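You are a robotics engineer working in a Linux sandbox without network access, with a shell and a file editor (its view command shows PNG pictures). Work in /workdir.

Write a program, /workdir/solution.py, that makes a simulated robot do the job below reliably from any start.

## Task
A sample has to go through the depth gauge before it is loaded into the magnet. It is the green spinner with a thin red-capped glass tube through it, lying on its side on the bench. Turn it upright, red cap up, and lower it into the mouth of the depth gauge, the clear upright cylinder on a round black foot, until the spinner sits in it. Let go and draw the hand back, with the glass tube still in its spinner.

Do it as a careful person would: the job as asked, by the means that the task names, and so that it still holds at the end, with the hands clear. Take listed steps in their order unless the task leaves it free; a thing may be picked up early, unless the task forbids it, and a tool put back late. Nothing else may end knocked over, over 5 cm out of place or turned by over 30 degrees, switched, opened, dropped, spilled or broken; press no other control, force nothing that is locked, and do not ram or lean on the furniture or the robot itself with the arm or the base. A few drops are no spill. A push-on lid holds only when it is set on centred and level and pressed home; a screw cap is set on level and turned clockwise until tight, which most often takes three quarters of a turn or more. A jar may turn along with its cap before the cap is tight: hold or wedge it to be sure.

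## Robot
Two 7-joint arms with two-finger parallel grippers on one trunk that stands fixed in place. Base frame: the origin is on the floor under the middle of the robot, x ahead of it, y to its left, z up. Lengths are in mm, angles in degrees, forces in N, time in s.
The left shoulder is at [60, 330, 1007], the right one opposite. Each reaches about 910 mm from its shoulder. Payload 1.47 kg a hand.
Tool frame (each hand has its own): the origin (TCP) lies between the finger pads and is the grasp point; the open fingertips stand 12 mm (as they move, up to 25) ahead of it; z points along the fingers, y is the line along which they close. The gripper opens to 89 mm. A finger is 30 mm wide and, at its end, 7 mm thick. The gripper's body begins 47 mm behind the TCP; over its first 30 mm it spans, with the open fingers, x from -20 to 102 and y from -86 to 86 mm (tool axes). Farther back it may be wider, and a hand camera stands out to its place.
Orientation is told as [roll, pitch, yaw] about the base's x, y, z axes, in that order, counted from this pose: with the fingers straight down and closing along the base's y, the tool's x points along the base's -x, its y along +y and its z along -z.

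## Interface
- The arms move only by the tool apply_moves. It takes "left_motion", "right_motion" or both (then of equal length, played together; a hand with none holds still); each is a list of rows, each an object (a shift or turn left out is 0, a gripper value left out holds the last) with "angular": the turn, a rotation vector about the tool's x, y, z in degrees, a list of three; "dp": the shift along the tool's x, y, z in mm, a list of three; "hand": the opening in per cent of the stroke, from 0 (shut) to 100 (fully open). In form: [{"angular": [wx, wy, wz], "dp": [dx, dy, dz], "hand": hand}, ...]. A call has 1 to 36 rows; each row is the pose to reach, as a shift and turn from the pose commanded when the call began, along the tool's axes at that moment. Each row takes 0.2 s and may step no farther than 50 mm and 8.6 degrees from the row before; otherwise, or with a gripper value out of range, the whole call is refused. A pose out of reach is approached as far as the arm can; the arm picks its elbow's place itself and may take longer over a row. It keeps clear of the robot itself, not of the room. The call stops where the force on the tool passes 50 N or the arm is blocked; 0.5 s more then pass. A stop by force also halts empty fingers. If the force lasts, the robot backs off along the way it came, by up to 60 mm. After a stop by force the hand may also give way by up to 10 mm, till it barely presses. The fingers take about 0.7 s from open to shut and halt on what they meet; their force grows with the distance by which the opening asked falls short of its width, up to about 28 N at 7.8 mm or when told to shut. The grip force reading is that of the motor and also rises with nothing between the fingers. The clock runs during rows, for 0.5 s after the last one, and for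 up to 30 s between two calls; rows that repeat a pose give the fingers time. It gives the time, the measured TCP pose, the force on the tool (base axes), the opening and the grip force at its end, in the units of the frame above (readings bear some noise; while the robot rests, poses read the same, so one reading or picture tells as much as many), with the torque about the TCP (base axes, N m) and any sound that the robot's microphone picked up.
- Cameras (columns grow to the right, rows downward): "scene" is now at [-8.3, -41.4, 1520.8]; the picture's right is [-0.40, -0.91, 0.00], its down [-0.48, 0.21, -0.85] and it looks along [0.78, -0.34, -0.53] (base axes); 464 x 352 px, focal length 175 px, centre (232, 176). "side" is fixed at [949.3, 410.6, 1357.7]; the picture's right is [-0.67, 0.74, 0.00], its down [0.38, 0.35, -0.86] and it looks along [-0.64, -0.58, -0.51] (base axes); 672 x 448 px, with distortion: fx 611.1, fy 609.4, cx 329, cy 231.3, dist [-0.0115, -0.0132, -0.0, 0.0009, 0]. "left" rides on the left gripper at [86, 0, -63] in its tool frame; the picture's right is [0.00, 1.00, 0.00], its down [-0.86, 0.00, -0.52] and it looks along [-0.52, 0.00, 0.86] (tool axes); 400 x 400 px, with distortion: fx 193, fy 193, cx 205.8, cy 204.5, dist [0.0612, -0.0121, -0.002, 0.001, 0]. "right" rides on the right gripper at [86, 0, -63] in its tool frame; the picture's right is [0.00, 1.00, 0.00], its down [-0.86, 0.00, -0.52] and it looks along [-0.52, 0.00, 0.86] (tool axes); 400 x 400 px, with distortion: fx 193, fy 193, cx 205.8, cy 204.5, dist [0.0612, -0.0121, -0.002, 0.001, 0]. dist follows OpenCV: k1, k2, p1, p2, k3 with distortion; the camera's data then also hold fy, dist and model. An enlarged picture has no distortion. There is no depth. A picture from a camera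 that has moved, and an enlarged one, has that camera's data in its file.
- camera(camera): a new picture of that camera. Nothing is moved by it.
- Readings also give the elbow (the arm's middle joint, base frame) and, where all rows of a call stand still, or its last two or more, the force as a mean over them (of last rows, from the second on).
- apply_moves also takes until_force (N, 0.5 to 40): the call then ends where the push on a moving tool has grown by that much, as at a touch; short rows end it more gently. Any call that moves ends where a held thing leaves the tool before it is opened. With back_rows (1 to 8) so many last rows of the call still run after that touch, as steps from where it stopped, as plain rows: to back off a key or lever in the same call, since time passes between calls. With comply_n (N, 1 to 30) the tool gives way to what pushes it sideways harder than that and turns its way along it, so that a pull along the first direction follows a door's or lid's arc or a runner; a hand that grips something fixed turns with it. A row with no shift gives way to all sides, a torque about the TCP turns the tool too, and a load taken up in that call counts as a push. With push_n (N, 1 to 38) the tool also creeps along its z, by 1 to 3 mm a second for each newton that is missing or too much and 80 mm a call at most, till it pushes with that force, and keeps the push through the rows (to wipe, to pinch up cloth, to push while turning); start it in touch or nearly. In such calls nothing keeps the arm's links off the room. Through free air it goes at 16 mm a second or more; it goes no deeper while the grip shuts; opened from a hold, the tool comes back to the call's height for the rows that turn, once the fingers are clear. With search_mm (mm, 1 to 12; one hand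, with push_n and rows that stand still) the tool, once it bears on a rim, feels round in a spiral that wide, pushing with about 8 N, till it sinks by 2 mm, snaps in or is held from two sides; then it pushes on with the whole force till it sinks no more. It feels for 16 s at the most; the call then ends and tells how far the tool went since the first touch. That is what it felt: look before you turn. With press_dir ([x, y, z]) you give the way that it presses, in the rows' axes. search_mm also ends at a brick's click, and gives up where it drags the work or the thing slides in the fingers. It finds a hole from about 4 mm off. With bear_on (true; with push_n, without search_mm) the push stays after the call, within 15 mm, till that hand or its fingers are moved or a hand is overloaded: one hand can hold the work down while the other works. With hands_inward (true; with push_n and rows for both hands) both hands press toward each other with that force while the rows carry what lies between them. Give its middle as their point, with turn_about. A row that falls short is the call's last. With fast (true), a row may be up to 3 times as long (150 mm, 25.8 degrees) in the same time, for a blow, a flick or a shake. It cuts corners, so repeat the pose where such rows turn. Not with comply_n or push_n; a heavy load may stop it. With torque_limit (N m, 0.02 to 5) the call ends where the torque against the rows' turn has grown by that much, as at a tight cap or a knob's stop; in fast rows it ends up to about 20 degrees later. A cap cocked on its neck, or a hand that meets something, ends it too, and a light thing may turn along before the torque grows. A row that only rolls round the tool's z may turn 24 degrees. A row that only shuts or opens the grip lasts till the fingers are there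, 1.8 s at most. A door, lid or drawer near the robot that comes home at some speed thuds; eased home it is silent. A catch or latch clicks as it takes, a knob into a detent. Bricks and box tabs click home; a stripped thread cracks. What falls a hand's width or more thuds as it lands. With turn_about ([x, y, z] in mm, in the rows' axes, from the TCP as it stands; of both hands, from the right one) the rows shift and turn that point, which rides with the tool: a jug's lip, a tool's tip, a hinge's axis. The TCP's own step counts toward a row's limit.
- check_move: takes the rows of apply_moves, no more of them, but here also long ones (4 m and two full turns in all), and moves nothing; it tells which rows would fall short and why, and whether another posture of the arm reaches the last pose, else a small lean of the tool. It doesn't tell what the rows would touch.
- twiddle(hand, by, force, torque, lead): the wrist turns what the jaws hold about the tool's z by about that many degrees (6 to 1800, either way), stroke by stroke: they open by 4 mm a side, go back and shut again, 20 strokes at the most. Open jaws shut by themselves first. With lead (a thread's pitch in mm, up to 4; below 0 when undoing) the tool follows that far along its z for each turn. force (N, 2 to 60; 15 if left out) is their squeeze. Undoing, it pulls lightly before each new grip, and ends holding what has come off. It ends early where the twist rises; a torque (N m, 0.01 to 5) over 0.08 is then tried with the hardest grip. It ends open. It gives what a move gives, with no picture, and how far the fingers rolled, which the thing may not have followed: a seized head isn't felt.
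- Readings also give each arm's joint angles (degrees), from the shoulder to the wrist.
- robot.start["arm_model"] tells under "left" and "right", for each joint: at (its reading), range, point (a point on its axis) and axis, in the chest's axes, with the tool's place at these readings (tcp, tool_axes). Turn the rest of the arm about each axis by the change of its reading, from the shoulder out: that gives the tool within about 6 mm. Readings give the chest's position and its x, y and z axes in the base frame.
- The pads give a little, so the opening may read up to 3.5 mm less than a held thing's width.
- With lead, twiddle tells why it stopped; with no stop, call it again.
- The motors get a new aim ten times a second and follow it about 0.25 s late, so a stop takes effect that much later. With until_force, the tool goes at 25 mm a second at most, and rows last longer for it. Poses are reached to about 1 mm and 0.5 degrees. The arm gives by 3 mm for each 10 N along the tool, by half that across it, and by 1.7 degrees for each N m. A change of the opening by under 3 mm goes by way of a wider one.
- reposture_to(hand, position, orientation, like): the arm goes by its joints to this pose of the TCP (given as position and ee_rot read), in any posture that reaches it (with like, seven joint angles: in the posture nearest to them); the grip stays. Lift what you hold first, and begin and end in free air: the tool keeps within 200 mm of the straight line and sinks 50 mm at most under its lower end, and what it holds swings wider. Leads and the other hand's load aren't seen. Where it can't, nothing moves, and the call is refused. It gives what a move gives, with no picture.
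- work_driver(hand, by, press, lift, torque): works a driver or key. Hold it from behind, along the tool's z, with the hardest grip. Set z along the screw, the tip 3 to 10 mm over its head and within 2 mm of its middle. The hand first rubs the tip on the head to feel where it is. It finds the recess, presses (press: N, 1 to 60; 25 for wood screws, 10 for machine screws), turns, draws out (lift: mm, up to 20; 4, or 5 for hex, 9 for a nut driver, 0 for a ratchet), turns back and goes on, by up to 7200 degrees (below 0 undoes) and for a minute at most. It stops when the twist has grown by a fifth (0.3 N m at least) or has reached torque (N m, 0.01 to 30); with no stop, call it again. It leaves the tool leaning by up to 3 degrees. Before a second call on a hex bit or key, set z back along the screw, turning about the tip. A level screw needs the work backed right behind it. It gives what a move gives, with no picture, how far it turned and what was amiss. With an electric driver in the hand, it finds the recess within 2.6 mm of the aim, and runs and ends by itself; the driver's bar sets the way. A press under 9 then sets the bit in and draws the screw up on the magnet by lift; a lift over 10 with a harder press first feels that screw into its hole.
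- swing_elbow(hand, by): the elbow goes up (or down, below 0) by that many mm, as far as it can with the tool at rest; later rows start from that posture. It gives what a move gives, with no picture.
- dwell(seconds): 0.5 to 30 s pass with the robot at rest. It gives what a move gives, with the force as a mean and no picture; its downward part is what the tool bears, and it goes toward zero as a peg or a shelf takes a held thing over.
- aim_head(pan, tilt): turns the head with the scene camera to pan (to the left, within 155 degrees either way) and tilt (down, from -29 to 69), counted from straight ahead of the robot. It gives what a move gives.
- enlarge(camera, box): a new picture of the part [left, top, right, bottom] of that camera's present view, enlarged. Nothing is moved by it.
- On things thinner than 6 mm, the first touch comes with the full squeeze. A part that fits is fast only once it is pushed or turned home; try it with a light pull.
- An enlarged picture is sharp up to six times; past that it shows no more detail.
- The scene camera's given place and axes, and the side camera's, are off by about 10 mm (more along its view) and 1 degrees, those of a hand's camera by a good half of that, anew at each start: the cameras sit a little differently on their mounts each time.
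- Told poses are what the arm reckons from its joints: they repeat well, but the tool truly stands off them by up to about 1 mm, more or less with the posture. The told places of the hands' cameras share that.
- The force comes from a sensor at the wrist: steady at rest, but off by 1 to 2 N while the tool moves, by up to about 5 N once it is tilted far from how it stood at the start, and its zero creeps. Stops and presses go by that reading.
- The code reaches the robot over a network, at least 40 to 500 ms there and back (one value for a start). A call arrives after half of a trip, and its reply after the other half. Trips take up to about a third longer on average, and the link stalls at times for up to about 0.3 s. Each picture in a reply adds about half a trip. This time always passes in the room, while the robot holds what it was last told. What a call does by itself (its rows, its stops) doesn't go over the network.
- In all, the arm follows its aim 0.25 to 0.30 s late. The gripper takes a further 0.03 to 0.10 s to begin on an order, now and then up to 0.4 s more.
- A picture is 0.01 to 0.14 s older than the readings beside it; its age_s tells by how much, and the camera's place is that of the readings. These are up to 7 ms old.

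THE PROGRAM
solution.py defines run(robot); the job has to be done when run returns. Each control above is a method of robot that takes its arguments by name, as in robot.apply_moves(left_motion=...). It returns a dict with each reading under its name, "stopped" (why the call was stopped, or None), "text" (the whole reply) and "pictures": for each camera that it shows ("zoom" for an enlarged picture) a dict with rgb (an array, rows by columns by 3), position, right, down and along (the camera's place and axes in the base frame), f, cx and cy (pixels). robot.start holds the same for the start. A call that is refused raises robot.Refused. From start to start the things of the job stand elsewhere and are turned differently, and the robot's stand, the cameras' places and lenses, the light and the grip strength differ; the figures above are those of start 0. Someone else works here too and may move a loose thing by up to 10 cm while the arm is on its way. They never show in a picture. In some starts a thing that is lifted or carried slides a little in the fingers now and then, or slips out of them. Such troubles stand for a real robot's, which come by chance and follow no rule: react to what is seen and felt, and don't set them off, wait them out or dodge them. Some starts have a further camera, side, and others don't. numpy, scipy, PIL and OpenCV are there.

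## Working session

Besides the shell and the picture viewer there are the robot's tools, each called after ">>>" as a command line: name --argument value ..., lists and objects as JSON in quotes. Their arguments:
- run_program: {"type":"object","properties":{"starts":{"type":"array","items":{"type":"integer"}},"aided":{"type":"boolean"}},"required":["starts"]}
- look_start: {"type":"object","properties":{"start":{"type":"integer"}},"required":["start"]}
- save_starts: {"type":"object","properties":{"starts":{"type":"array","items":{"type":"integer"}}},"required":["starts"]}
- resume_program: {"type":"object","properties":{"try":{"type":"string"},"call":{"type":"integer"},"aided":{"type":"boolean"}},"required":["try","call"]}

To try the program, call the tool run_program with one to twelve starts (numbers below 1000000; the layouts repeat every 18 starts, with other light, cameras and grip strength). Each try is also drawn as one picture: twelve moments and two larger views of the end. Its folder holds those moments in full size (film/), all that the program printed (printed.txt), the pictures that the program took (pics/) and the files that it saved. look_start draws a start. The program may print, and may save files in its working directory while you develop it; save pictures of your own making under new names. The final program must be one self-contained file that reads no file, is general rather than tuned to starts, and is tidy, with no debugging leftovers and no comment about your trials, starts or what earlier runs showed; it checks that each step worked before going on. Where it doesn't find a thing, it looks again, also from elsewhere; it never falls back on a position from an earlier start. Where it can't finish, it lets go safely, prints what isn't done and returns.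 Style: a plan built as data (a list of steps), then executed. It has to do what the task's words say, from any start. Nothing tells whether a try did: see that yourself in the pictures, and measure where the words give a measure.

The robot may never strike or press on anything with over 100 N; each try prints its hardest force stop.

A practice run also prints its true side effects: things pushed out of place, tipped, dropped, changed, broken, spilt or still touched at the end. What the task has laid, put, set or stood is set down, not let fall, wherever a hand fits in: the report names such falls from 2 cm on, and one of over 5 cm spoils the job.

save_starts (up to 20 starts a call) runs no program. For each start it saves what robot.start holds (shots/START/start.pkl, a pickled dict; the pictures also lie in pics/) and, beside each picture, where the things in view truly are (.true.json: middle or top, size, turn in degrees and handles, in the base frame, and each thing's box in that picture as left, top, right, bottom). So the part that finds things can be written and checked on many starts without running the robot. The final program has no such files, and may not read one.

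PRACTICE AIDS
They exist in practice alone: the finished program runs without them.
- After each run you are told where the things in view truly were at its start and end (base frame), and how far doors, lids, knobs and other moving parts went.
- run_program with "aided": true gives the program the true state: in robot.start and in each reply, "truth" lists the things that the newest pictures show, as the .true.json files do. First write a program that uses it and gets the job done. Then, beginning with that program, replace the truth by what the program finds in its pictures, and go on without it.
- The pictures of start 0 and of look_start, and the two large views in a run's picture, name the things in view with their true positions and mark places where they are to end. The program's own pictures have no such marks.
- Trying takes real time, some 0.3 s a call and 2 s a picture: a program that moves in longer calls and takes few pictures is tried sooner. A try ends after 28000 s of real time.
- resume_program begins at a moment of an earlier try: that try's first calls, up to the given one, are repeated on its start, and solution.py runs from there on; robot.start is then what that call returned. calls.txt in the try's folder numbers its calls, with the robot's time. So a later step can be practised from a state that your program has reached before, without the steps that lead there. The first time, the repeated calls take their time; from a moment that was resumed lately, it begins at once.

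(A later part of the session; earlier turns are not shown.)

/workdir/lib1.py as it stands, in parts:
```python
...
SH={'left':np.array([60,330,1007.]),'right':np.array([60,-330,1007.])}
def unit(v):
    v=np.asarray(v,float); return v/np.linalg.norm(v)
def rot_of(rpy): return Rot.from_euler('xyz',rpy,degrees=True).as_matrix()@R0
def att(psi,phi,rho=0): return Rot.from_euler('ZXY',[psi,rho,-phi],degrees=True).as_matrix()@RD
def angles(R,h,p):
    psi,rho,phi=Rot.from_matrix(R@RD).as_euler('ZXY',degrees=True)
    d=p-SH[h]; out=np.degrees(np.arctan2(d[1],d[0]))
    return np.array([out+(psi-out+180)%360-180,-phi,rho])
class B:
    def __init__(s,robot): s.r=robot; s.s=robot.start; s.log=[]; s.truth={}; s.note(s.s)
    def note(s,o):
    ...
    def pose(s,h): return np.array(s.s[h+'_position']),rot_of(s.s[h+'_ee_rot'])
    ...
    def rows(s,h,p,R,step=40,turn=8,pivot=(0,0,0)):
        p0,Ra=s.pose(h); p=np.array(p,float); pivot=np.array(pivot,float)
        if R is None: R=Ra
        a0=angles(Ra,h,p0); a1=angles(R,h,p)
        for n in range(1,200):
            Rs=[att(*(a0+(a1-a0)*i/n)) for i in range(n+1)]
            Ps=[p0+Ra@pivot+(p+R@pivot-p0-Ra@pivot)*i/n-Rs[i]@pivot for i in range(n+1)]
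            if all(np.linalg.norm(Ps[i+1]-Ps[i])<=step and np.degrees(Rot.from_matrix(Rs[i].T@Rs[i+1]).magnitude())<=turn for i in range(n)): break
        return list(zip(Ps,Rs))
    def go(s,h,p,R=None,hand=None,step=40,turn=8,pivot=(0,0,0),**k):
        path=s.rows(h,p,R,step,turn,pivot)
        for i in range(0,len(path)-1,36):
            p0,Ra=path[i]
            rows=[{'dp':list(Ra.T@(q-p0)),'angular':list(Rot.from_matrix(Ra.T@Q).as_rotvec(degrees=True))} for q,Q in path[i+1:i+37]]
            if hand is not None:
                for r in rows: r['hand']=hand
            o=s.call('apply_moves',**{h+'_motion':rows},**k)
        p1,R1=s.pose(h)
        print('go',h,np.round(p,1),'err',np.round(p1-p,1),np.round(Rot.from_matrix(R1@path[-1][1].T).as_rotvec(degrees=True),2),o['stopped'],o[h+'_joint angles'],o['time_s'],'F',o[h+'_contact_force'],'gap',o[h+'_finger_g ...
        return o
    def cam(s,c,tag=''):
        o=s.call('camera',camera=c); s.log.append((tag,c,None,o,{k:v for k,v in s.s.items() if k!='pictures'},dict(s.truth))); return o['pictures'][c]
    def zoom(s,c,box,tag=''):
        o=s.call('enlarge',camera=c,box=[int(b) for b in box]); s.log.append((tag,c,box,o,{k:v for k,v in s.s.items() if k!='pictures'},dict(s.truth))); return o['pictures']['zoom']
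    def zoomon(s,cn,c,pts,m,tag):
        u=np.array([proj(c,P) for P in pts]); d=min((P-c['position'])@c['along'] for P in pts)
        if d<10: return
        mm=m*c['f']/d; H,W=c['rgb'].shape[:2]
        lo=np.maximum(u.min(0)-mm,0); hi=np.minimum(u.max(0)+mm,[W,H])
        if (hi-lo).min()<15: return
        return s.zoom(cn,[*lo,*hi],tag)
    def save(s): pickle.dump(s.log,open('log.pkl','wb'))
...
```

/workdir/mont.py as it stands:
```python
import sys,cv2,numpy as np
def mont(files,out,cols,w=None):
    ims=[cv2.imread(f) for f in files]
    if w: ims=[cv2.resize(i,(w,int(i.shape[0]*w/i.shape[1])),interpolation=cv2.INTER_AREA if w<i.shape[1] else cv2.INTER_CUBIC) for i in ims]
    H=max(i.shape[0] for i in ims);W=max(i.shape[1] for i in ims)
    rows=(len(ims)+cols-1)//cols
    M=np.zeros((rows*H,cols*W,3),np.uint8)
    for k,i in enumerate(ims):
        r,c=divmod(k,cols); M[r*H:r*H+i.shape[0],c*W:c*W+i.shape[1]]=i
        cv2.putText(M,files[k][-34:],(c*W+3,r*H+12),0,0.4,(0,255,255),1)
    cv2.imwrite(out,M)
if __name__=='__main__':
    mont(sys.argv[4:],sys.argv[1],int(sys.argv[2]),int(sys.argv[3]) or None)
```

View /workdir/runs/003_start0/film.png

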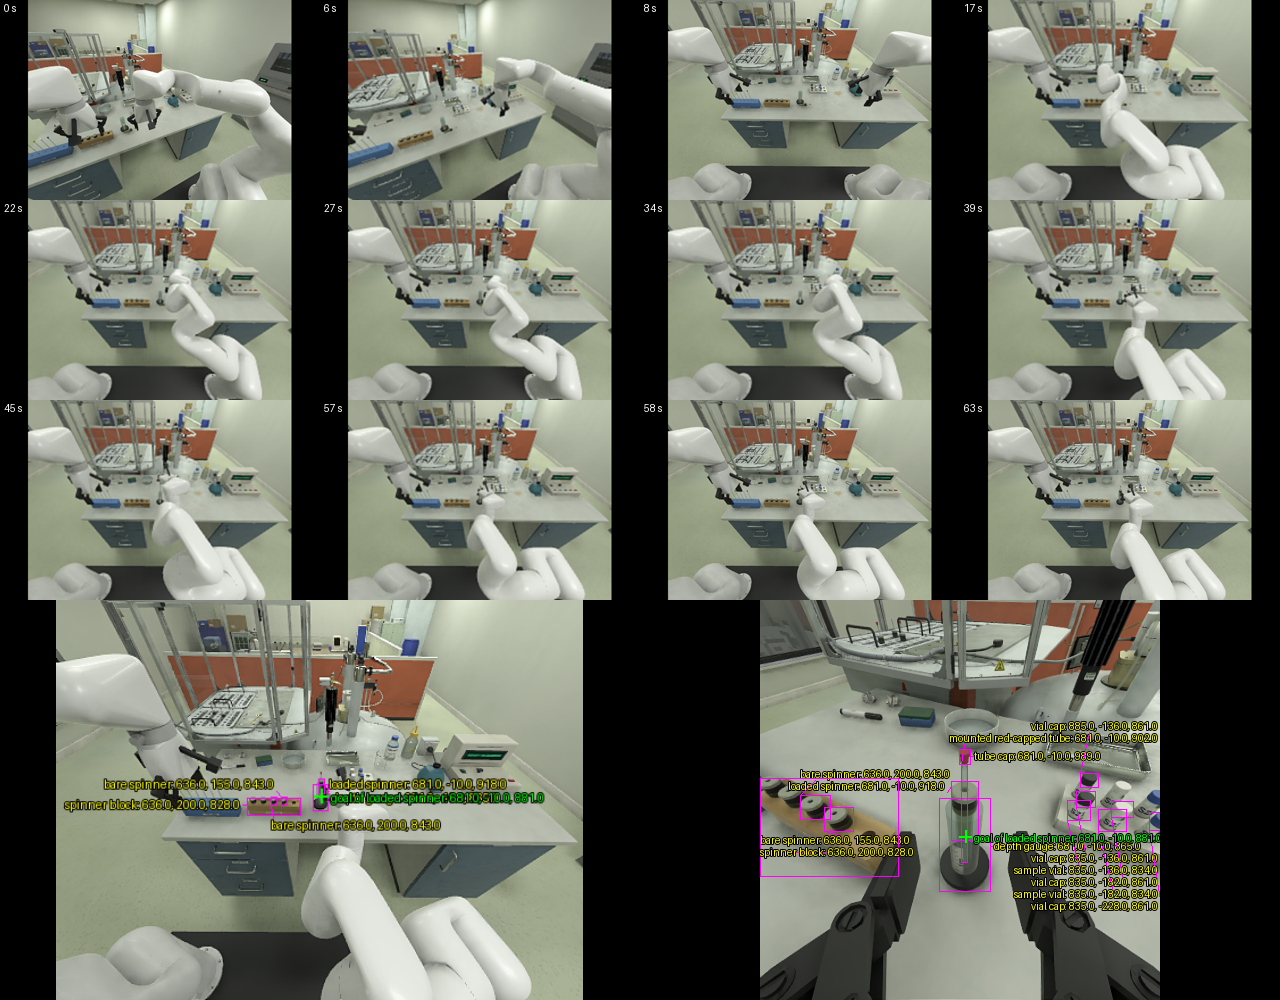

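```bash
cd /workdir; cat > showlog.py <<'E'
import sys,pickle,cv2,numpy as np,re
L=pickle.load(open(sys.argv[1]+'/log.pkl','rb'))
pat=sys.argv[2]; cols=int(sys.argv[3]) if len(sys.argv)>3 else 5
ims=[]
for tag,c,box,o,*_ in L:
    if re.search(pat,tag):
        im=list(o['pictures'].values())[0]['rgb'][...,::-1].copy()
        if im.shape[1]!=400: im=cv2.resize(im,(400,im.shape[0]*400//im.shape[1]),interpolation=cv2.INTER_AREA)
        cv2.putText(im,tag+' '+c,(3,12),0,0.45,(0,255,255),1); ims.append(im)
M=np.zeros((400*((len(ims)+cols-1)//cols),400*cols,3),np.uint8)
for k,i in enumerate(ims):
    r,c=divmod(k,cols); M[r*400:r*400+i.shape[0],c*400:c*400+400]=i
cv2.imwrite('tmp/m1.png',M)
E
python3 showlog.py runs/003_start0 'pre|lift|high|over|mouth|seated' 5
```

```text
(no output)
```

View /workdir/tmp/m1.png

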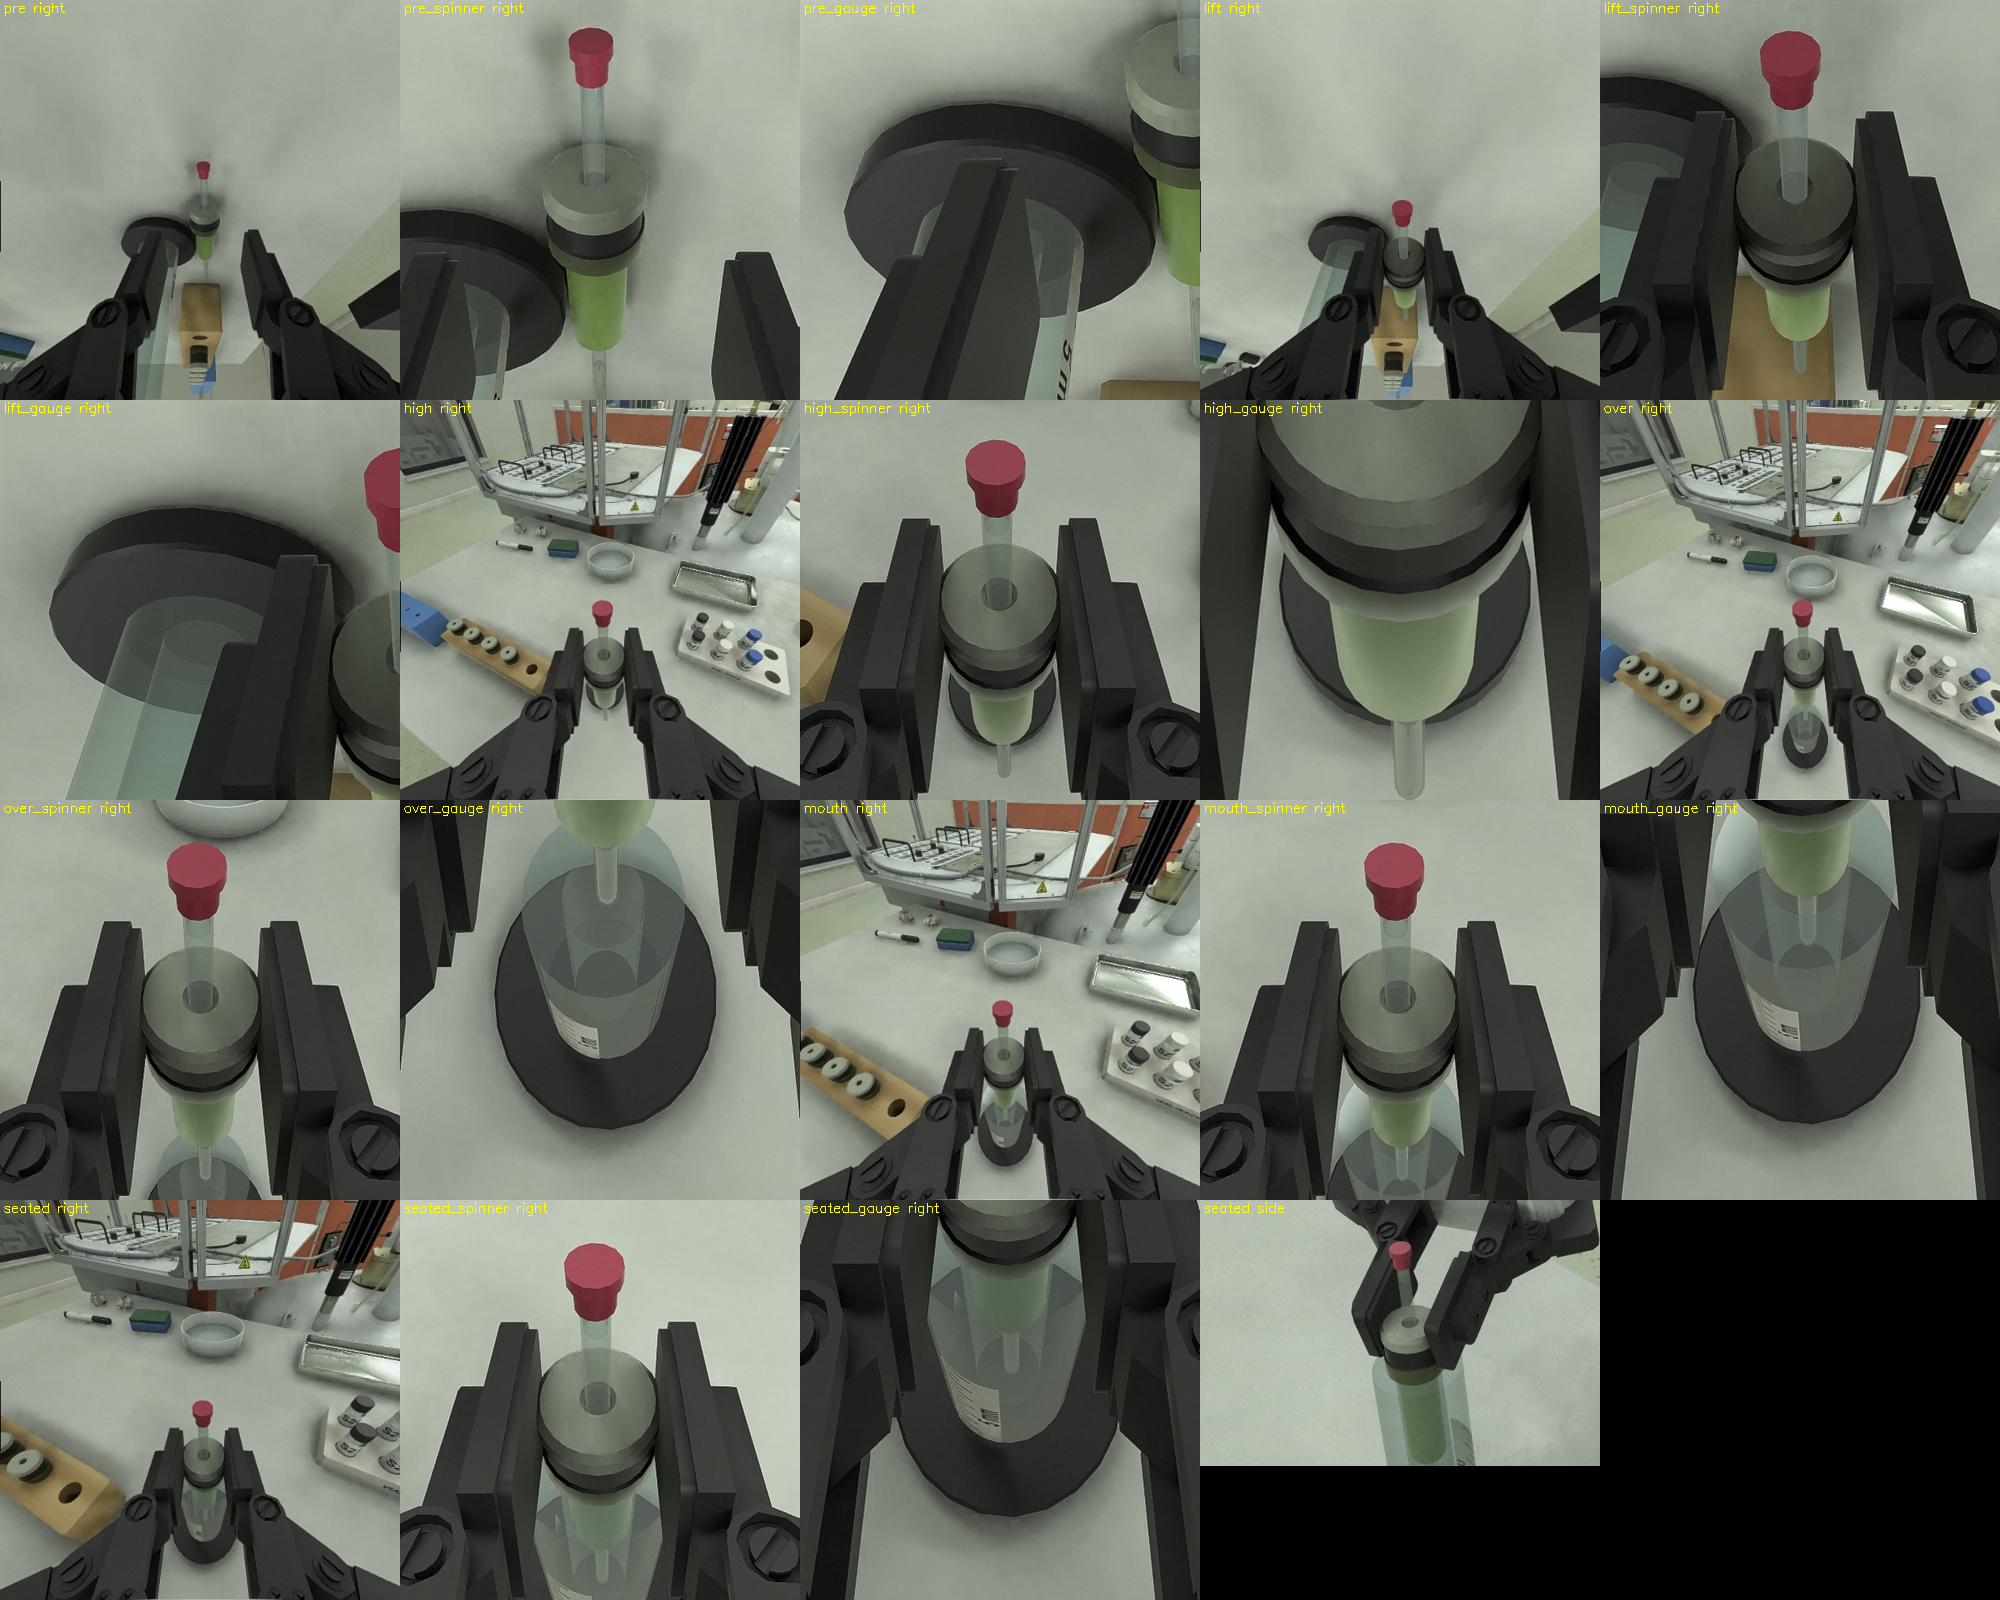

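```bash
cd /workdir; python3 - <<'E'
import pickle,numpy as np
from lib1 import *
np.set_printoptions(precision=3,suppress=True,linewidth=200)
for i in range(6):
    s=pickle.load(open(f'shots/{i}/start.pkl','rb'))
    for h in('left','right'):
        c=s['pictures'][h];R=rot_of(s[h+'_ee_rot'])
        print(i,h,R.T@(c['position']-s[h+'_position']),R.T@c['along'],c['f'],c['cx'],c['cy'],c['dist'])
L=pickle.load(open('runs/003_start0/log.pkl','rb'))
for tag,cn,box,o,s,t in L[3:18]:
    c=list(o['pictures'].values())[0];R=rot_of(s['right_ee_rot'])
    print(tag,R.T@(c['position']-s['right_position']),R.T@c['along'],c['f'],c['cx'],c['cy'],None if box is None else [int(b) for b in box])
E
python3 mont.py tmp/m1.png 5 0 $(for i in 1 2 3 4 5 6 7 8 9 11; do echo shots/$i/pics/000_right.png; done)
```

```text
0 left [ 87.011   0.41  -63.248] [-0.517 -0.001  0.856] 193.0 205.8 204.5 [ 0.061 -0.012 -0.002  0.001  0.   ]
0 right [ 85.9    -0.691 -62.301] [-0.517 -0.001  0.856] 193.0 205.8 204.5 [ 0.061 -0.012 -0.002  0.001  0.   ]
1 left [ 86.7   0.2 -62.9] [-0.518  0.     0.855] 193.0 205.8 204.5 [ 0.061 -0.012 -0.002  0.001  0.   ]
1 right [ 86.2  -0.1 -62.6] [-0.518 -0.     0.856] 193.0 205.8 204.5 [ 0.061 -0.012 -0.002  0.001  0.   ]
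2 left [ 85.59    0.    -62.949] [-0.517 -0.001  0.856] 193.0 205.8 204.5 [ 0.061 -0.012 -0.002  0.001  0.   ]
2 right [ 86.4   0.5 -62.4] [-0.517  0.     0.856] 193.0 205.8 204.5 [ 0.061 -0.012 -0.002  0.001  0.   ]
3 left [ 86.9   -0.19 -63.2 ] [-0.517 -0.     0.856] 193.0 205.8 204.5 [ 0.061 -0.012 -0.002  0.001  0.   ]
3 right [ 85.8    -0.141 -62.2  ] [-0.517  0.001  0.856] 193.0 205.8 204.5 [ 0.061 -0.012 -0.002  0.001  0.   ]
4 left [ 86.7  -0.7 -63. ] [-0.516 -0.001  0.856] 193.0 205.8 204.5 [ 0.061 -0.012 -0.002  0.001  0.   ]
4 right [ 85.8   0.2 -62.5] [-0.516  0.001  0.856] 193.0 205.8 204.5 [ 0.061 -0.012 -0.002  0.001  0.   ]
5 left [ 86.    0.5 -62.7] [-0.517 -0.     0.856] 193.0 205.8 204.5 [ 0.061 -0.012 -0.002  0.001  0.   ]
5 right [ 86.5   0.  -62.7] [-0.516 -0.001  0.856] 193.0 205.8 204.5 [ 0.061 -0.012 -0.002  0.001  0.   ]
look1 [ 85.576   0.64  -62.656] [-0.518 -0.001  0.855] 193.0 205.8 204.5 None
look1_spinner [ 85.576   0.64  -62.656] [-0.518 -0.001  0.855] 1046.4 172.0 99.9 [174, 197, 248, 249]
look1_gauge [ 85.544   0.717 -62.711] [-0.518 -0.001  0.855] 1208.5 205.1 256.0 [173, 167, 237, 224]
look2 [ 86.102   0.415 -62.154] [-0.518  0.001  0.855] 193.0 205.8 204.5 None
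look2_spinner [ 85.879   0.342 -62.311] [-0.518  0.     0.855] 1021.1 83.7 197.2 [190, 178, 266, 232]
look2_gauge [ 85.879   0.342 -62.311] [-0.519  0.     0.855] 1137.9 280.9 243.5 [158, 163, 226, 231]
look3 [ 86.284  -0.397 -62.496] [-0.516  0.001  0.857] 193.0 205.8 204.5 None
look3_spinner [ 86.191  -0.503 -62.512] [-0.516  0.002  0.857] 790.9 203.1 221.8 [195, 150, 215, 248]
look3_gauge [ 86.093  -0.509 -62.529] [-0.516  0.002  0.857] 1251.9 405.1 70.5 [143, 196, 205, 253]
pre [ 87.122  -0.35  -62.012] [-0.516  0.002  0.856] 193.0 205.8 204.5 None
pre_spinner [ 86.905  -0.36  -62.068] [-0.516  0.002  0.857] 631.2 199.3 170.5 [187, 152, 225, 275]
pre_gauge [ 86.884  -0.36  -62.165] [-0.516  0.002  0.857] 814.0 398.9 53.0 [110, 209, 206, 270]
grip [ 87.004  -0.337 -62.439] [-0.516  0.     0.856] 193.0 205.8 204.5 None
grip_spinner [ 87.004  -0.337 -62.439] [-0.516  0.     0.856] 552.8 200.8 47.1 [177, 188, 234, 330]
grip_gauge [ 87.004  -0.337 -62.439] [-0.516  0.     0.856] 617.3 399.4 -39.4 [78, 248, 206, 313]
```

View /workdir/tmp/m1.png

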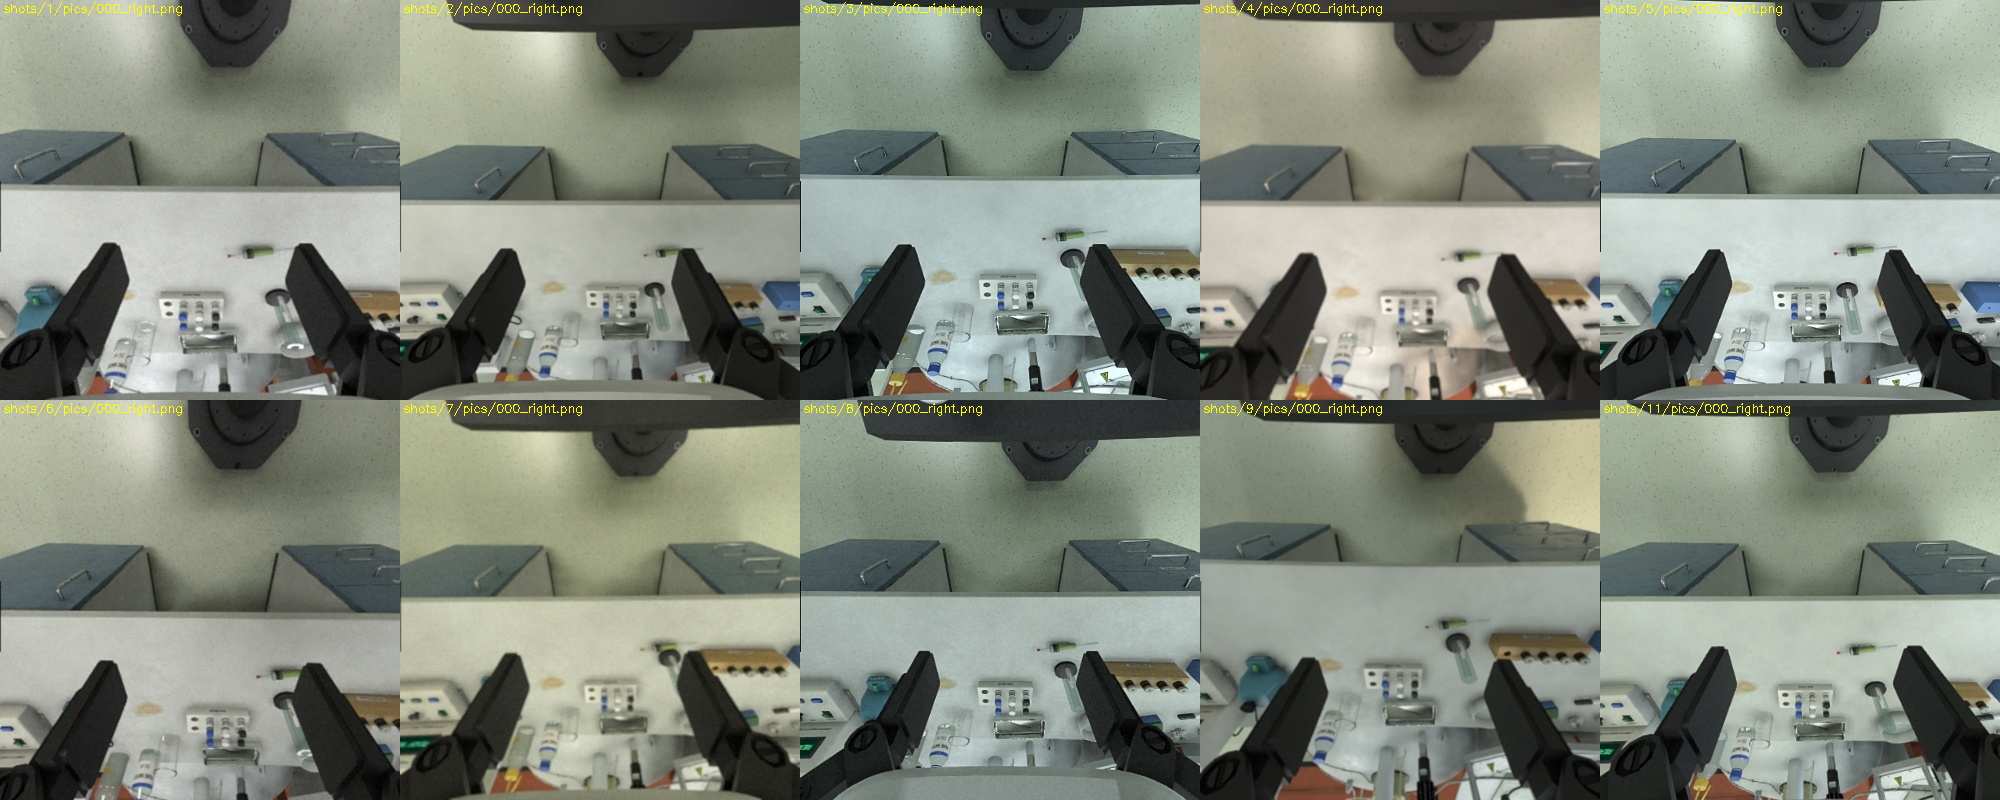

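```bash
cd /workdir; sed -n 45,58p runs/003_start0/calls.txt | tr '\n' ';'
python3 - <<'E'
s=open('lib1.py').read()
s=s.replace("s.truth={}; s.note(s.s)","s.truth={}; s.note(s.s); s.cmd={h:s.pose(h) for h in SH}")
s=s.replace("p0,Ra=s.pose(h); p=np.array(p,float)","p0,Ra=s.cmd[h]; p=np.array(p,float)")
s=s.replace("        p1,R1=s.pose(h)\n","            if o['stopped']: break\n        p1,R1=s.pose(h); s.cmd[h]=path[-1]\n        if o['stopped']:\n            a,b_=path[0][0],path[-1][0]; d=unit(b_-a+1e-9); s.cmd[h]=(a+d*((p1-a)@d),path[-1][1]) if np.allclose(path[0][1],path[-1][1],atol=1e-3) else (p1,R1)\n")
s=s.replace(",o['stopped'],o[h+'_joint angles']",",o[h+'_joint angles']")
open('lib1.py','w').write(s)
E
cat lib1.py > solution.py; cat >> solution.py <<'E'
def run(robot):
    b=B(robot); h='right'
    b.cam(h)
    p,R=b.pose(h)
    print(b.truth)
    for dx,dy in((0,0),(1,0),(2,0),(3,0),(-1,0),(-2,0),(-3,0),(0,1),(0,2),(0,3),(0,-1),(0,-2),(0,-3),(0,5)):
        q=p+[dx,dy,0]
        print('---',dx,dy)
        b.go(h,q,R)
        s0=b.truth['loaded spinner']
        b.go(h,q-[0,0,25],R,step=2,until_force=3)
        print(s0,b.truth['loaded spinner'],b.truth['tube cap'],b.truth['goal'])
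        b.go(h,q,R)
E
```

```text
45 45.9 s apply_moves;46 46.1 s camera;47 46.3 s enlarge;48 46.5 s enlarge;49 50.3 s apply_moves;50 51.2 s apply_moves;51 51.4 s camera;52 51.6 s enlarge;53 51.9 s enlarge;54 57.1 s apply_moves;55 57.2 s camera;56 57.5 s enlarge;57 57.8 s enlarge;58 58.0 s camera;
```

>>> resume_program --try "003_start0" --call 50 --aided true

```text
start 0: the program ran to its end; ended at 109 s after 43 calls; force stops 0; side effects: sample is still touched; picture: runs/004_start0/film.png
truly, at the start (base frame, mm): loaded spinner middle [637.0, -36.0, 811.0], turned -1.0 degrees; depth gauge top [681.0, -10.0, 881.0], turned -90.0 degrees; bare spinner middle [636.0, 155.0, 843.0], turned -30.0 degrees; tube cap middle [641.0, -107.0, 817.0], turned -1.0 degrees; bare spinner middle [636.0, 200.0, 843.0], turned -49.0 degrees; bare spinner middle [636.0, 245.0, 843.0], turned -71.0 degrees; mounted red-capped tube middle [636.0, -20.0, 810.0], turned -1.0 degrees; tube cap middle [621.0, 416.0, 982.0], turned -90.0 degrees; spinner block middle [636.0, 200.0, 828.0], turned -90.0 degrees; depth gauge middle [681.0, -10.0, 865.0], turned -90.0 degrees; bare spinner middle [636.0, 290.0, 843.0], turned -90.0 degrees; tube cap middle [621.0, 448.0, 982.0], turned -90.0 degrees
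truly, at the end (base frame, mm): loaded spinner middle [681.0, -5.0, 975.0], turned 73.0 degrees; depth gauge top [681.0, -10.0, 881.0], turned -90.0 degrees; tube cap middle [682.0, -5.0, 1046.0], turned 73.0 degrees; mounted red-capped tube middle [681.0, -5.0, 959.0], turned 73.0 degrees; depth gauge middle [681.0, -10.0, 865.0], turned -90.0 degrees; bare spinner middle [636.0, 155.0, 843.0], turned -30.0 degrees; vial cap middle [835.0, -136.0, 861.0], turned -90.0 degrees; bare spinner middle [636.0, 200.0, 843.0], turned -49.0 degrees; sample vial middle [835.0, -136.0, 834.0], turned -90.0 degrees; vial cap middle [835.0, -182.0, 861.0], turned -90.0 degrees; spinner block middle [636.0, 200.0, 828.0], turned -90.0 degrees; vial cap middle [885.0, -136.0, 861.0], turned -90.0 degrees; sample vial middle [835.0, -182.0, 834.0], turned -90.0 degrees; bare spinner middle [636.0, 245.0, 843.0], turned -71.0 degrees; tube cap middle [621.0, 416.0, 982.0], turned -90.0 degrees; sample vial middle [885.0, -136.0, 834.0], turned -90.0 degrees
.2, -70.1, 93.8, 114.1, 149.8, 40.4, -87.2] 97.2 F [-1.9, -1.7, 0.5] gap 24.4 26.6 []
[681. -11. 975.] [681. -11. 950.] [ 682.  -11. 1022.] [681. -10. 881.]
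go right [ 667.2  -18.1 1013.6] err [ 0.3  0.6 -0.3] [ 0.05 -0.09  0.  ] [-81.6, -68.0, 91.8, 113.6, 145.5, 39.9, -85.1] 98.0 F [-2.1, -1.5, 0.3] gap 24.4 26.7 []
--- 0 -2
go right [ 667.2  -19.1 1013.6] err [0.5 0.1 0.1] [ 0.05 -0.09  0.  ] [-81.7, -68.0, 91.7, 113.7, 145.6, 40.0, -85.3] 98.9 F [-2.2, -1.4, 0.5] gap 24.4 26.6 []
go right [667.2 -19.1 988.6] err [ 0.5  0.5 18. ] [ 0.07 -0.08 -0.  ] [-81.8, -68.7, 92.3, 113.9, 146.8, 40.2, -85.7] 100.9 F [-2.3, -1.5, 1.3] gap 24.4 27.0 ["stopped in row 6 (right hand): the force on the tool changed by as much as was asked; the commanded pose now lies on the row's line, as far along as the tool got"]
[681. -12. 975.] [681. -12. 968.] [ 682.  -12. 1039.] [681. -10. 881.]
go right [ 667.2  -19.1 1013.6] err [0.4 0.6 0.1] [ 0.05 -0.09  0.  ] [-81.6, -68.0, 91.7, 113.7, 145.5, 40.0, -85.1] 101.8 F [-2.3, -1.4, 0.1] gap 24.4 26.8 []
--- 0 -3
go right [ 667.2  -20.1 1013.6] err [0.4 0.5 0. ] [ 0.05 -0.09  0.  ] [-81.7, -68.1, 91.6, 113.9, 145.6, 40.2, -85.2] 102.7 F [-2.3, -1.5, 0.4] gap 24.4 26.5 []
go right [667.2 -20.1 988.6] err [ 0.4  0.5 17.9] [ 0.07 -0.08 -0.  ] [-81.8, -68.8, 92.2, 114.1, 146.9, 40.4, -85.7] 104.7 F [-2.3, -1.7, 0.8] gap 24.4 27.1 ["stopped in row 7 (right hand): the force on the tool changed by as much as was asked; the commanded pose now lies on the row's line, as far along as the tool got"]
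[681. -13. 975.] [681. -13. 968.] [ 682.  -13. 1039.] [681. -10. 881.]
go right [ 667.2  -20.1 1013.6] err [0.5 0.5 0. ] [ 0.05 -0.09  0.1 ] [-81.6, -68.1, 91.6, 113.9, 145.6, 40.2, -85.1] 105.6 F [-1.9, -1.7, -0.1] gap 24.4 27.1 []
--- 0 5
go right [ 667.2  -12.1 1013.6] err [ 0.5  0.3 -0.5] [ 0.07 -0.08 -0.1 ] [-81.6, -68.5, 92.0, 112.8, 145.6, 39.1, -84.4] 106.5 F [-1.8, -1.3, 0.2] gap 24.4 27.2 []
go right [667.2 -12.1 988.6] err [ 0.5  0.8 18.1] [ 0.12 -0.16 -0.  ] [-81.8, -69.2, 92.5, 112.9, 146.8, 39.4, -84.9] 108.5 F [-2.2, -1.1, 1.1] gap 24.4 26.7 ["stopped in row 7 (right hand): the force on the tool changed by as much as was asked; the commanded pose now lies on the row's line, as far along as the tool got"]
[682.  -5. 974.] [682.  -5. 968.] [ 682.   -5. 1039.] [681. -10. 881.]
go right [ 667.2  -12.1 1013.6] err [0.7 0.6 0.1] [ 0.1  -0.06  0.09] [-81.6, -68.5, 91.9, 112.8, 145.5, 39.3, -84.3] 109.4 F [-2.1, -1.6, 0.3] gap 24.4 26.6 []
```

```bash
cd /workdir; cut -c1-75 runs/004_start0/printed.txt | grep -v '1013.6'
```

```text
{'loaded spinner': array([681., -10., 975.]), 'goal': array([681., -10., 88
--- 0 0
go right [667.2 -17.1 988.6] err [ 0.1  0.7 -0.6] [-0.05 -0.03  0.01] [-82.
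[681. -10. 975.] [681. -10. 950.] [ 681.   -9. 1021.] [681. -10. 881.]
--- 1 0
go right [668.2 -17.1 988.6] err [0.1 0.2 0.2] [-0.05 -0.03  0.01] [-82.5, 
[682. -10. 975.] [682. -10. 950.] [ 682.  -10. 1022.] [681. -10. 881.]
--- 2 0
go right [669.2 -17.1 988.6] err [ 0.2  0.1 18.2] [-0.05 -0.03  0.01] [-82.
[683. -10. 975.] [683. -10. 968.] [ 683.  -10. 1039.] [681. -10. 881.]
--- 3 0
go right [670.2 -17.1 988.6] err [ 0.1  0.3 18.2] [-0.03 -0.01  0.1 ] [-82.
[684. -11. 974.] [684. -10. 968.] [ 684.  -10. 1039.] [681. -10. 881.]
--- -1 0
go right [666.2 -17.1 988.6] err [ 0.   0.  18.1] [-0.03 -0.01  0.  ] [-81.
[680. -11. 975.] [680. -11. 968.] [ 680.  -10. 1039.] [681. -10. 881.]
--- -2 0
go right [665.2 -17.1 988.6] err [ 0.5 -0.4 17.9] [-0.05 -0.03  0.01] [-81.
[680. -11. 975.] [679. -11. 968.] [ 680.  -10. 1039.] [681. -10. 881.]
--- -3 0
go right [664.2 -17.1 988.6] err [ 0.3 -0.2 17.9] [-0.03 -0.01  0.  ] [-81.
[678. -10. 975.] [678. -11. 968.] [ 679.  -10. 1039.] [681. -10. 881.]
--- 0 1
go right [667.2 -16.1 988.6] err [ 0.4  0.3 -0.1] [-0.03 -0.01  0.1 ] [-82.
[681.  -9. 975.] [681.  -9. 950.] [ 682.   -9. 1021.] [681. -10. 881.]
--- 0 2
go right [667.2 -15.1 988.6] err [ 0.4  0.5 18. ] [ 0.12 -0.16 -0.  ] [-81.
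[681.  -8. 975.] [681.  -8. 968.] [ 682.   -8. 1039.] [681. -10. 881.]
--- 0 3
go right [667.2 -14.1 988.6] err [ 0.4  0.4 18. ] [ 0.12 -0.16 -0.  ] [-81.
[681.  -7. 975.] [681.  -7. 968.] [ 682.   -7. 1039.] [681. -10. 881.]
--- 0 -1
go right [667.2 -18.1 988.6] err [0.5 0.5 0.3] [ 0.07 -0.08 -0.  ] [-82.2, 
[681. -11. 975.] [681. -11. 950.] [ 682.  -11. 1022.] [681. -10. 881.]
--- 0 -2
go right [667.2 -19.1 988.6] err [ 0.5  0.5 18. ] [ 0.07 -0.08 -0.  ] [-81.
[681. -12. 975.] [681. -12. 968.] [ 682.  -12. 1039.] [681. -10. 881.]
--- 0 -3
go right [667.2 -20.1 988.6] err [ 0.4  0.5 17.9] [ 0.07 -0.08 -0.  ] [-81.
[681. -13. 975.] [681. -13. 968.] [ 682.  -13. 1039.] [681. -10. 881.]
--- 0 5
go right [667.2 -12.1 988.6] err [ 0.5  0.8 18.1] [ 0.12 -0.16 -0.  ] [-81.
[682.  -5. 974.] [682.  -5. 968.] [ 682.   -5. 1039.] [681. -10. 881.]
```

```bash
cd /workdir; cat lib1.py > solution.py; cat >> solution.py <<'E'
import builtins
LOG=[]
def print(*a): LOG.append(' '.join(str(x) for x in a))
def stretch(h,p,R):
    F=p-247*R[:,2]-SH[h]; a=F@R[:,2]; return np.hypot(np.linalg.norm(F-a*R[:,2])-76,a)
def run(robot):
    b=B(robot)
    oc=b.call
    def call(name,**k):
        old=dict(b.truth); o=oc(name,**k)
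        if name not in('camera','enlarge') and 'loaded spinner' in old and 'tube cap' in b.truth:
            p,R=b.pose('right'); S=b.truth['loaded spinner']
            print('     truth',name,b.s['time_s'],S,b.truth['tube cap'],b.truth['goal'],'tool',(R.T@(S-p)).round(1),(R.T@(b.truth['tube cap']-p)).round(1))
        return o
    b.call=call
    try: job(b)
    finally: b.save(); open('mylog.txt','w').write('\n'.join(LOG))
def job(b):
    h='right'
    for k,sg in(('left',1),('right',-1)):
        b.go(k,[380,sg*330,1150],att(-sg*90,0))
    o=b.call('aim_head',pan=0,tilt=43)
    def cur():
        S=b.truth['loaded spinner']; G=b.truth['goal']-[0,0,81]
        a=unit(b.truth['tube cap']-b.truth['mounted red-capped tube']) if 'tube cap' in b.truth and 'mounted red-capped tube' in b.truth else unit([0.1,-1,0.08])
        return S,a,G
    def both(cn,tag,what='wsg'):
        if 'w' in what: c=b.cam(cn,tag)
        else:
            p,R=b.pose(cn); c=dict(b.r.start['pictures'][cn]); c.update(position=p+R@[86,0,-63],right=R[:,1],down=R@[-.856,0,-.517],along=R@[-.517,0,.856])
        S,a,G=cur()
        if 's' in what: b.zoomon(cn,c,[S-40*a,S+76*a],16,tag+'_spinner')
        if 'g' in what: b.zoomon(cn,c,[G+[x,y,0] for x in(-36,36) for y in (-36,36)]+([G+[0,0,131]] if cn=='scene' else []),8,tag+'_gauge')
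        return cur()
    S,a,G=both('scene','head')
    M=(S+G)/2
    def look(target,psi,phi,d):
        R=att(psi,phi); cam=target-d*(R@[-0.516,0,0.857]); p=cam-R@[86,0,-63]
        while stretch(h,p,R)>620: p=p+5*unit((SH[h]-p)*[1,1,0])
        b.go(h,p,R)
    look(M,120,20,320); S,a,G=both(h,'look1')
    b.zoom(h,[30,230,160,360],'fingerA'); b.zoom(h,[255,230,385,360],'fingerB')
    look(M,20,42,300); S,a,G=both(h,'look2')
    def grasp(S,a):
        th=np.radians(17); u=unit(UP-a*a[2]); z=-np.sin(th)*a-np.cos(th)*u; x=np.cos(th)*a-np.sin(th)*u
        R=np.column_stack([x,np.cross(z,x),z])
        p=S+16*a-R@[-15,0,24.85]
        low=(p+R@[15,0,24.85])[2]
        return p+u*(802-low),R
    for i in range(3):
        p,R=grasp(S,a); S0=S
        b.go(h,p+[0,0,150],att(angles(R,h,p)[0],0)); S,a,G=both(h,'look3')
        if np.linalg.norm(S-S0)>3: continue
        b.zoom(h,[30,230,160,360],'fingerA'); b.zoom(h,[255,230,385,360],'fingerB')
        p,R=grasp(S,a)
        b.go(h,p-50*R[:,2],R,hand=50); S,a,G=both(h,'pre','ws')
        b.zoom(h,[135,205,275,345],'fingerC')
        if np.linalg.norm(S-S0)>3: continue
        p,R=grasp(S,a)
        b.go(h,p,R,step=10,until_force=5)
        S,a,G=cur()
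        if np.linalg.norm(S-S0)<=3: break
    b.go(h,p,R,hand=16); b.call('dwell',seconds=0.5)
    b.go(h,p+[-5,0,40],R,step=10)
    S,a,G=both(h,'lift','s')
    p,R=b.pose(h); St=R.T@(S-p); St[1]=0; at=R.T@a
    d=G-SH[h]; psi=np.degrees(np.arctan2(d[1],d[0])); out=unit(d*[1,1,0])
    Rf=att(psi,73); at=Rf.T@UP; tip=St-105*at
    def lost():
        if b.s[h+'_finger_gap']<19:
            print('LOST'); b.call('dwell',seconds=3); both(h,'lost'); both('scene','lost'); return True
    if lost(): return
    b.go(h,G-110*out+[0,0,40]-Rf@tip,Rf,step=20,turn=6,pivot=tip)
    if lost(): return
    S,a,G=both(h,'upright','s')
    b.go(h,G-80*out+[0,0,146]-Rf@tip,Rf,step=20)
    if lost(): return
    b.go(h,G+[0,0,146]-Rf@tip,Rf,step=20)
    S,a,G=both(h,'over')
    if lost(): return
    p,R=b.pose(h); St=R.T@(S-p); St[1]=0; tip=St-105*at
    b.go(h,G+[0,0,146]-Rf@tip,Rf,step=20)
    if b.go(h,G+[0,0,70]-Rf@tip,Rf,step=10,until_force=3)['stopped']: return
    S,a,G=both(h,'mouth','sg')
    b.go(h,G+[0,0,8]-Rf@tip,Rf,step=3,until_force=3)
    S,a,G=both(h,'seated','sg')
    if S[2]>925: return
    b.go(h,*b.pose(h),hand=60)
    p,R=b.pose(h); b.go(h,p-80*R[:,2],R,step=15)
    S,a,G=both(h,'end')
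E
```

```text
(no output)
```

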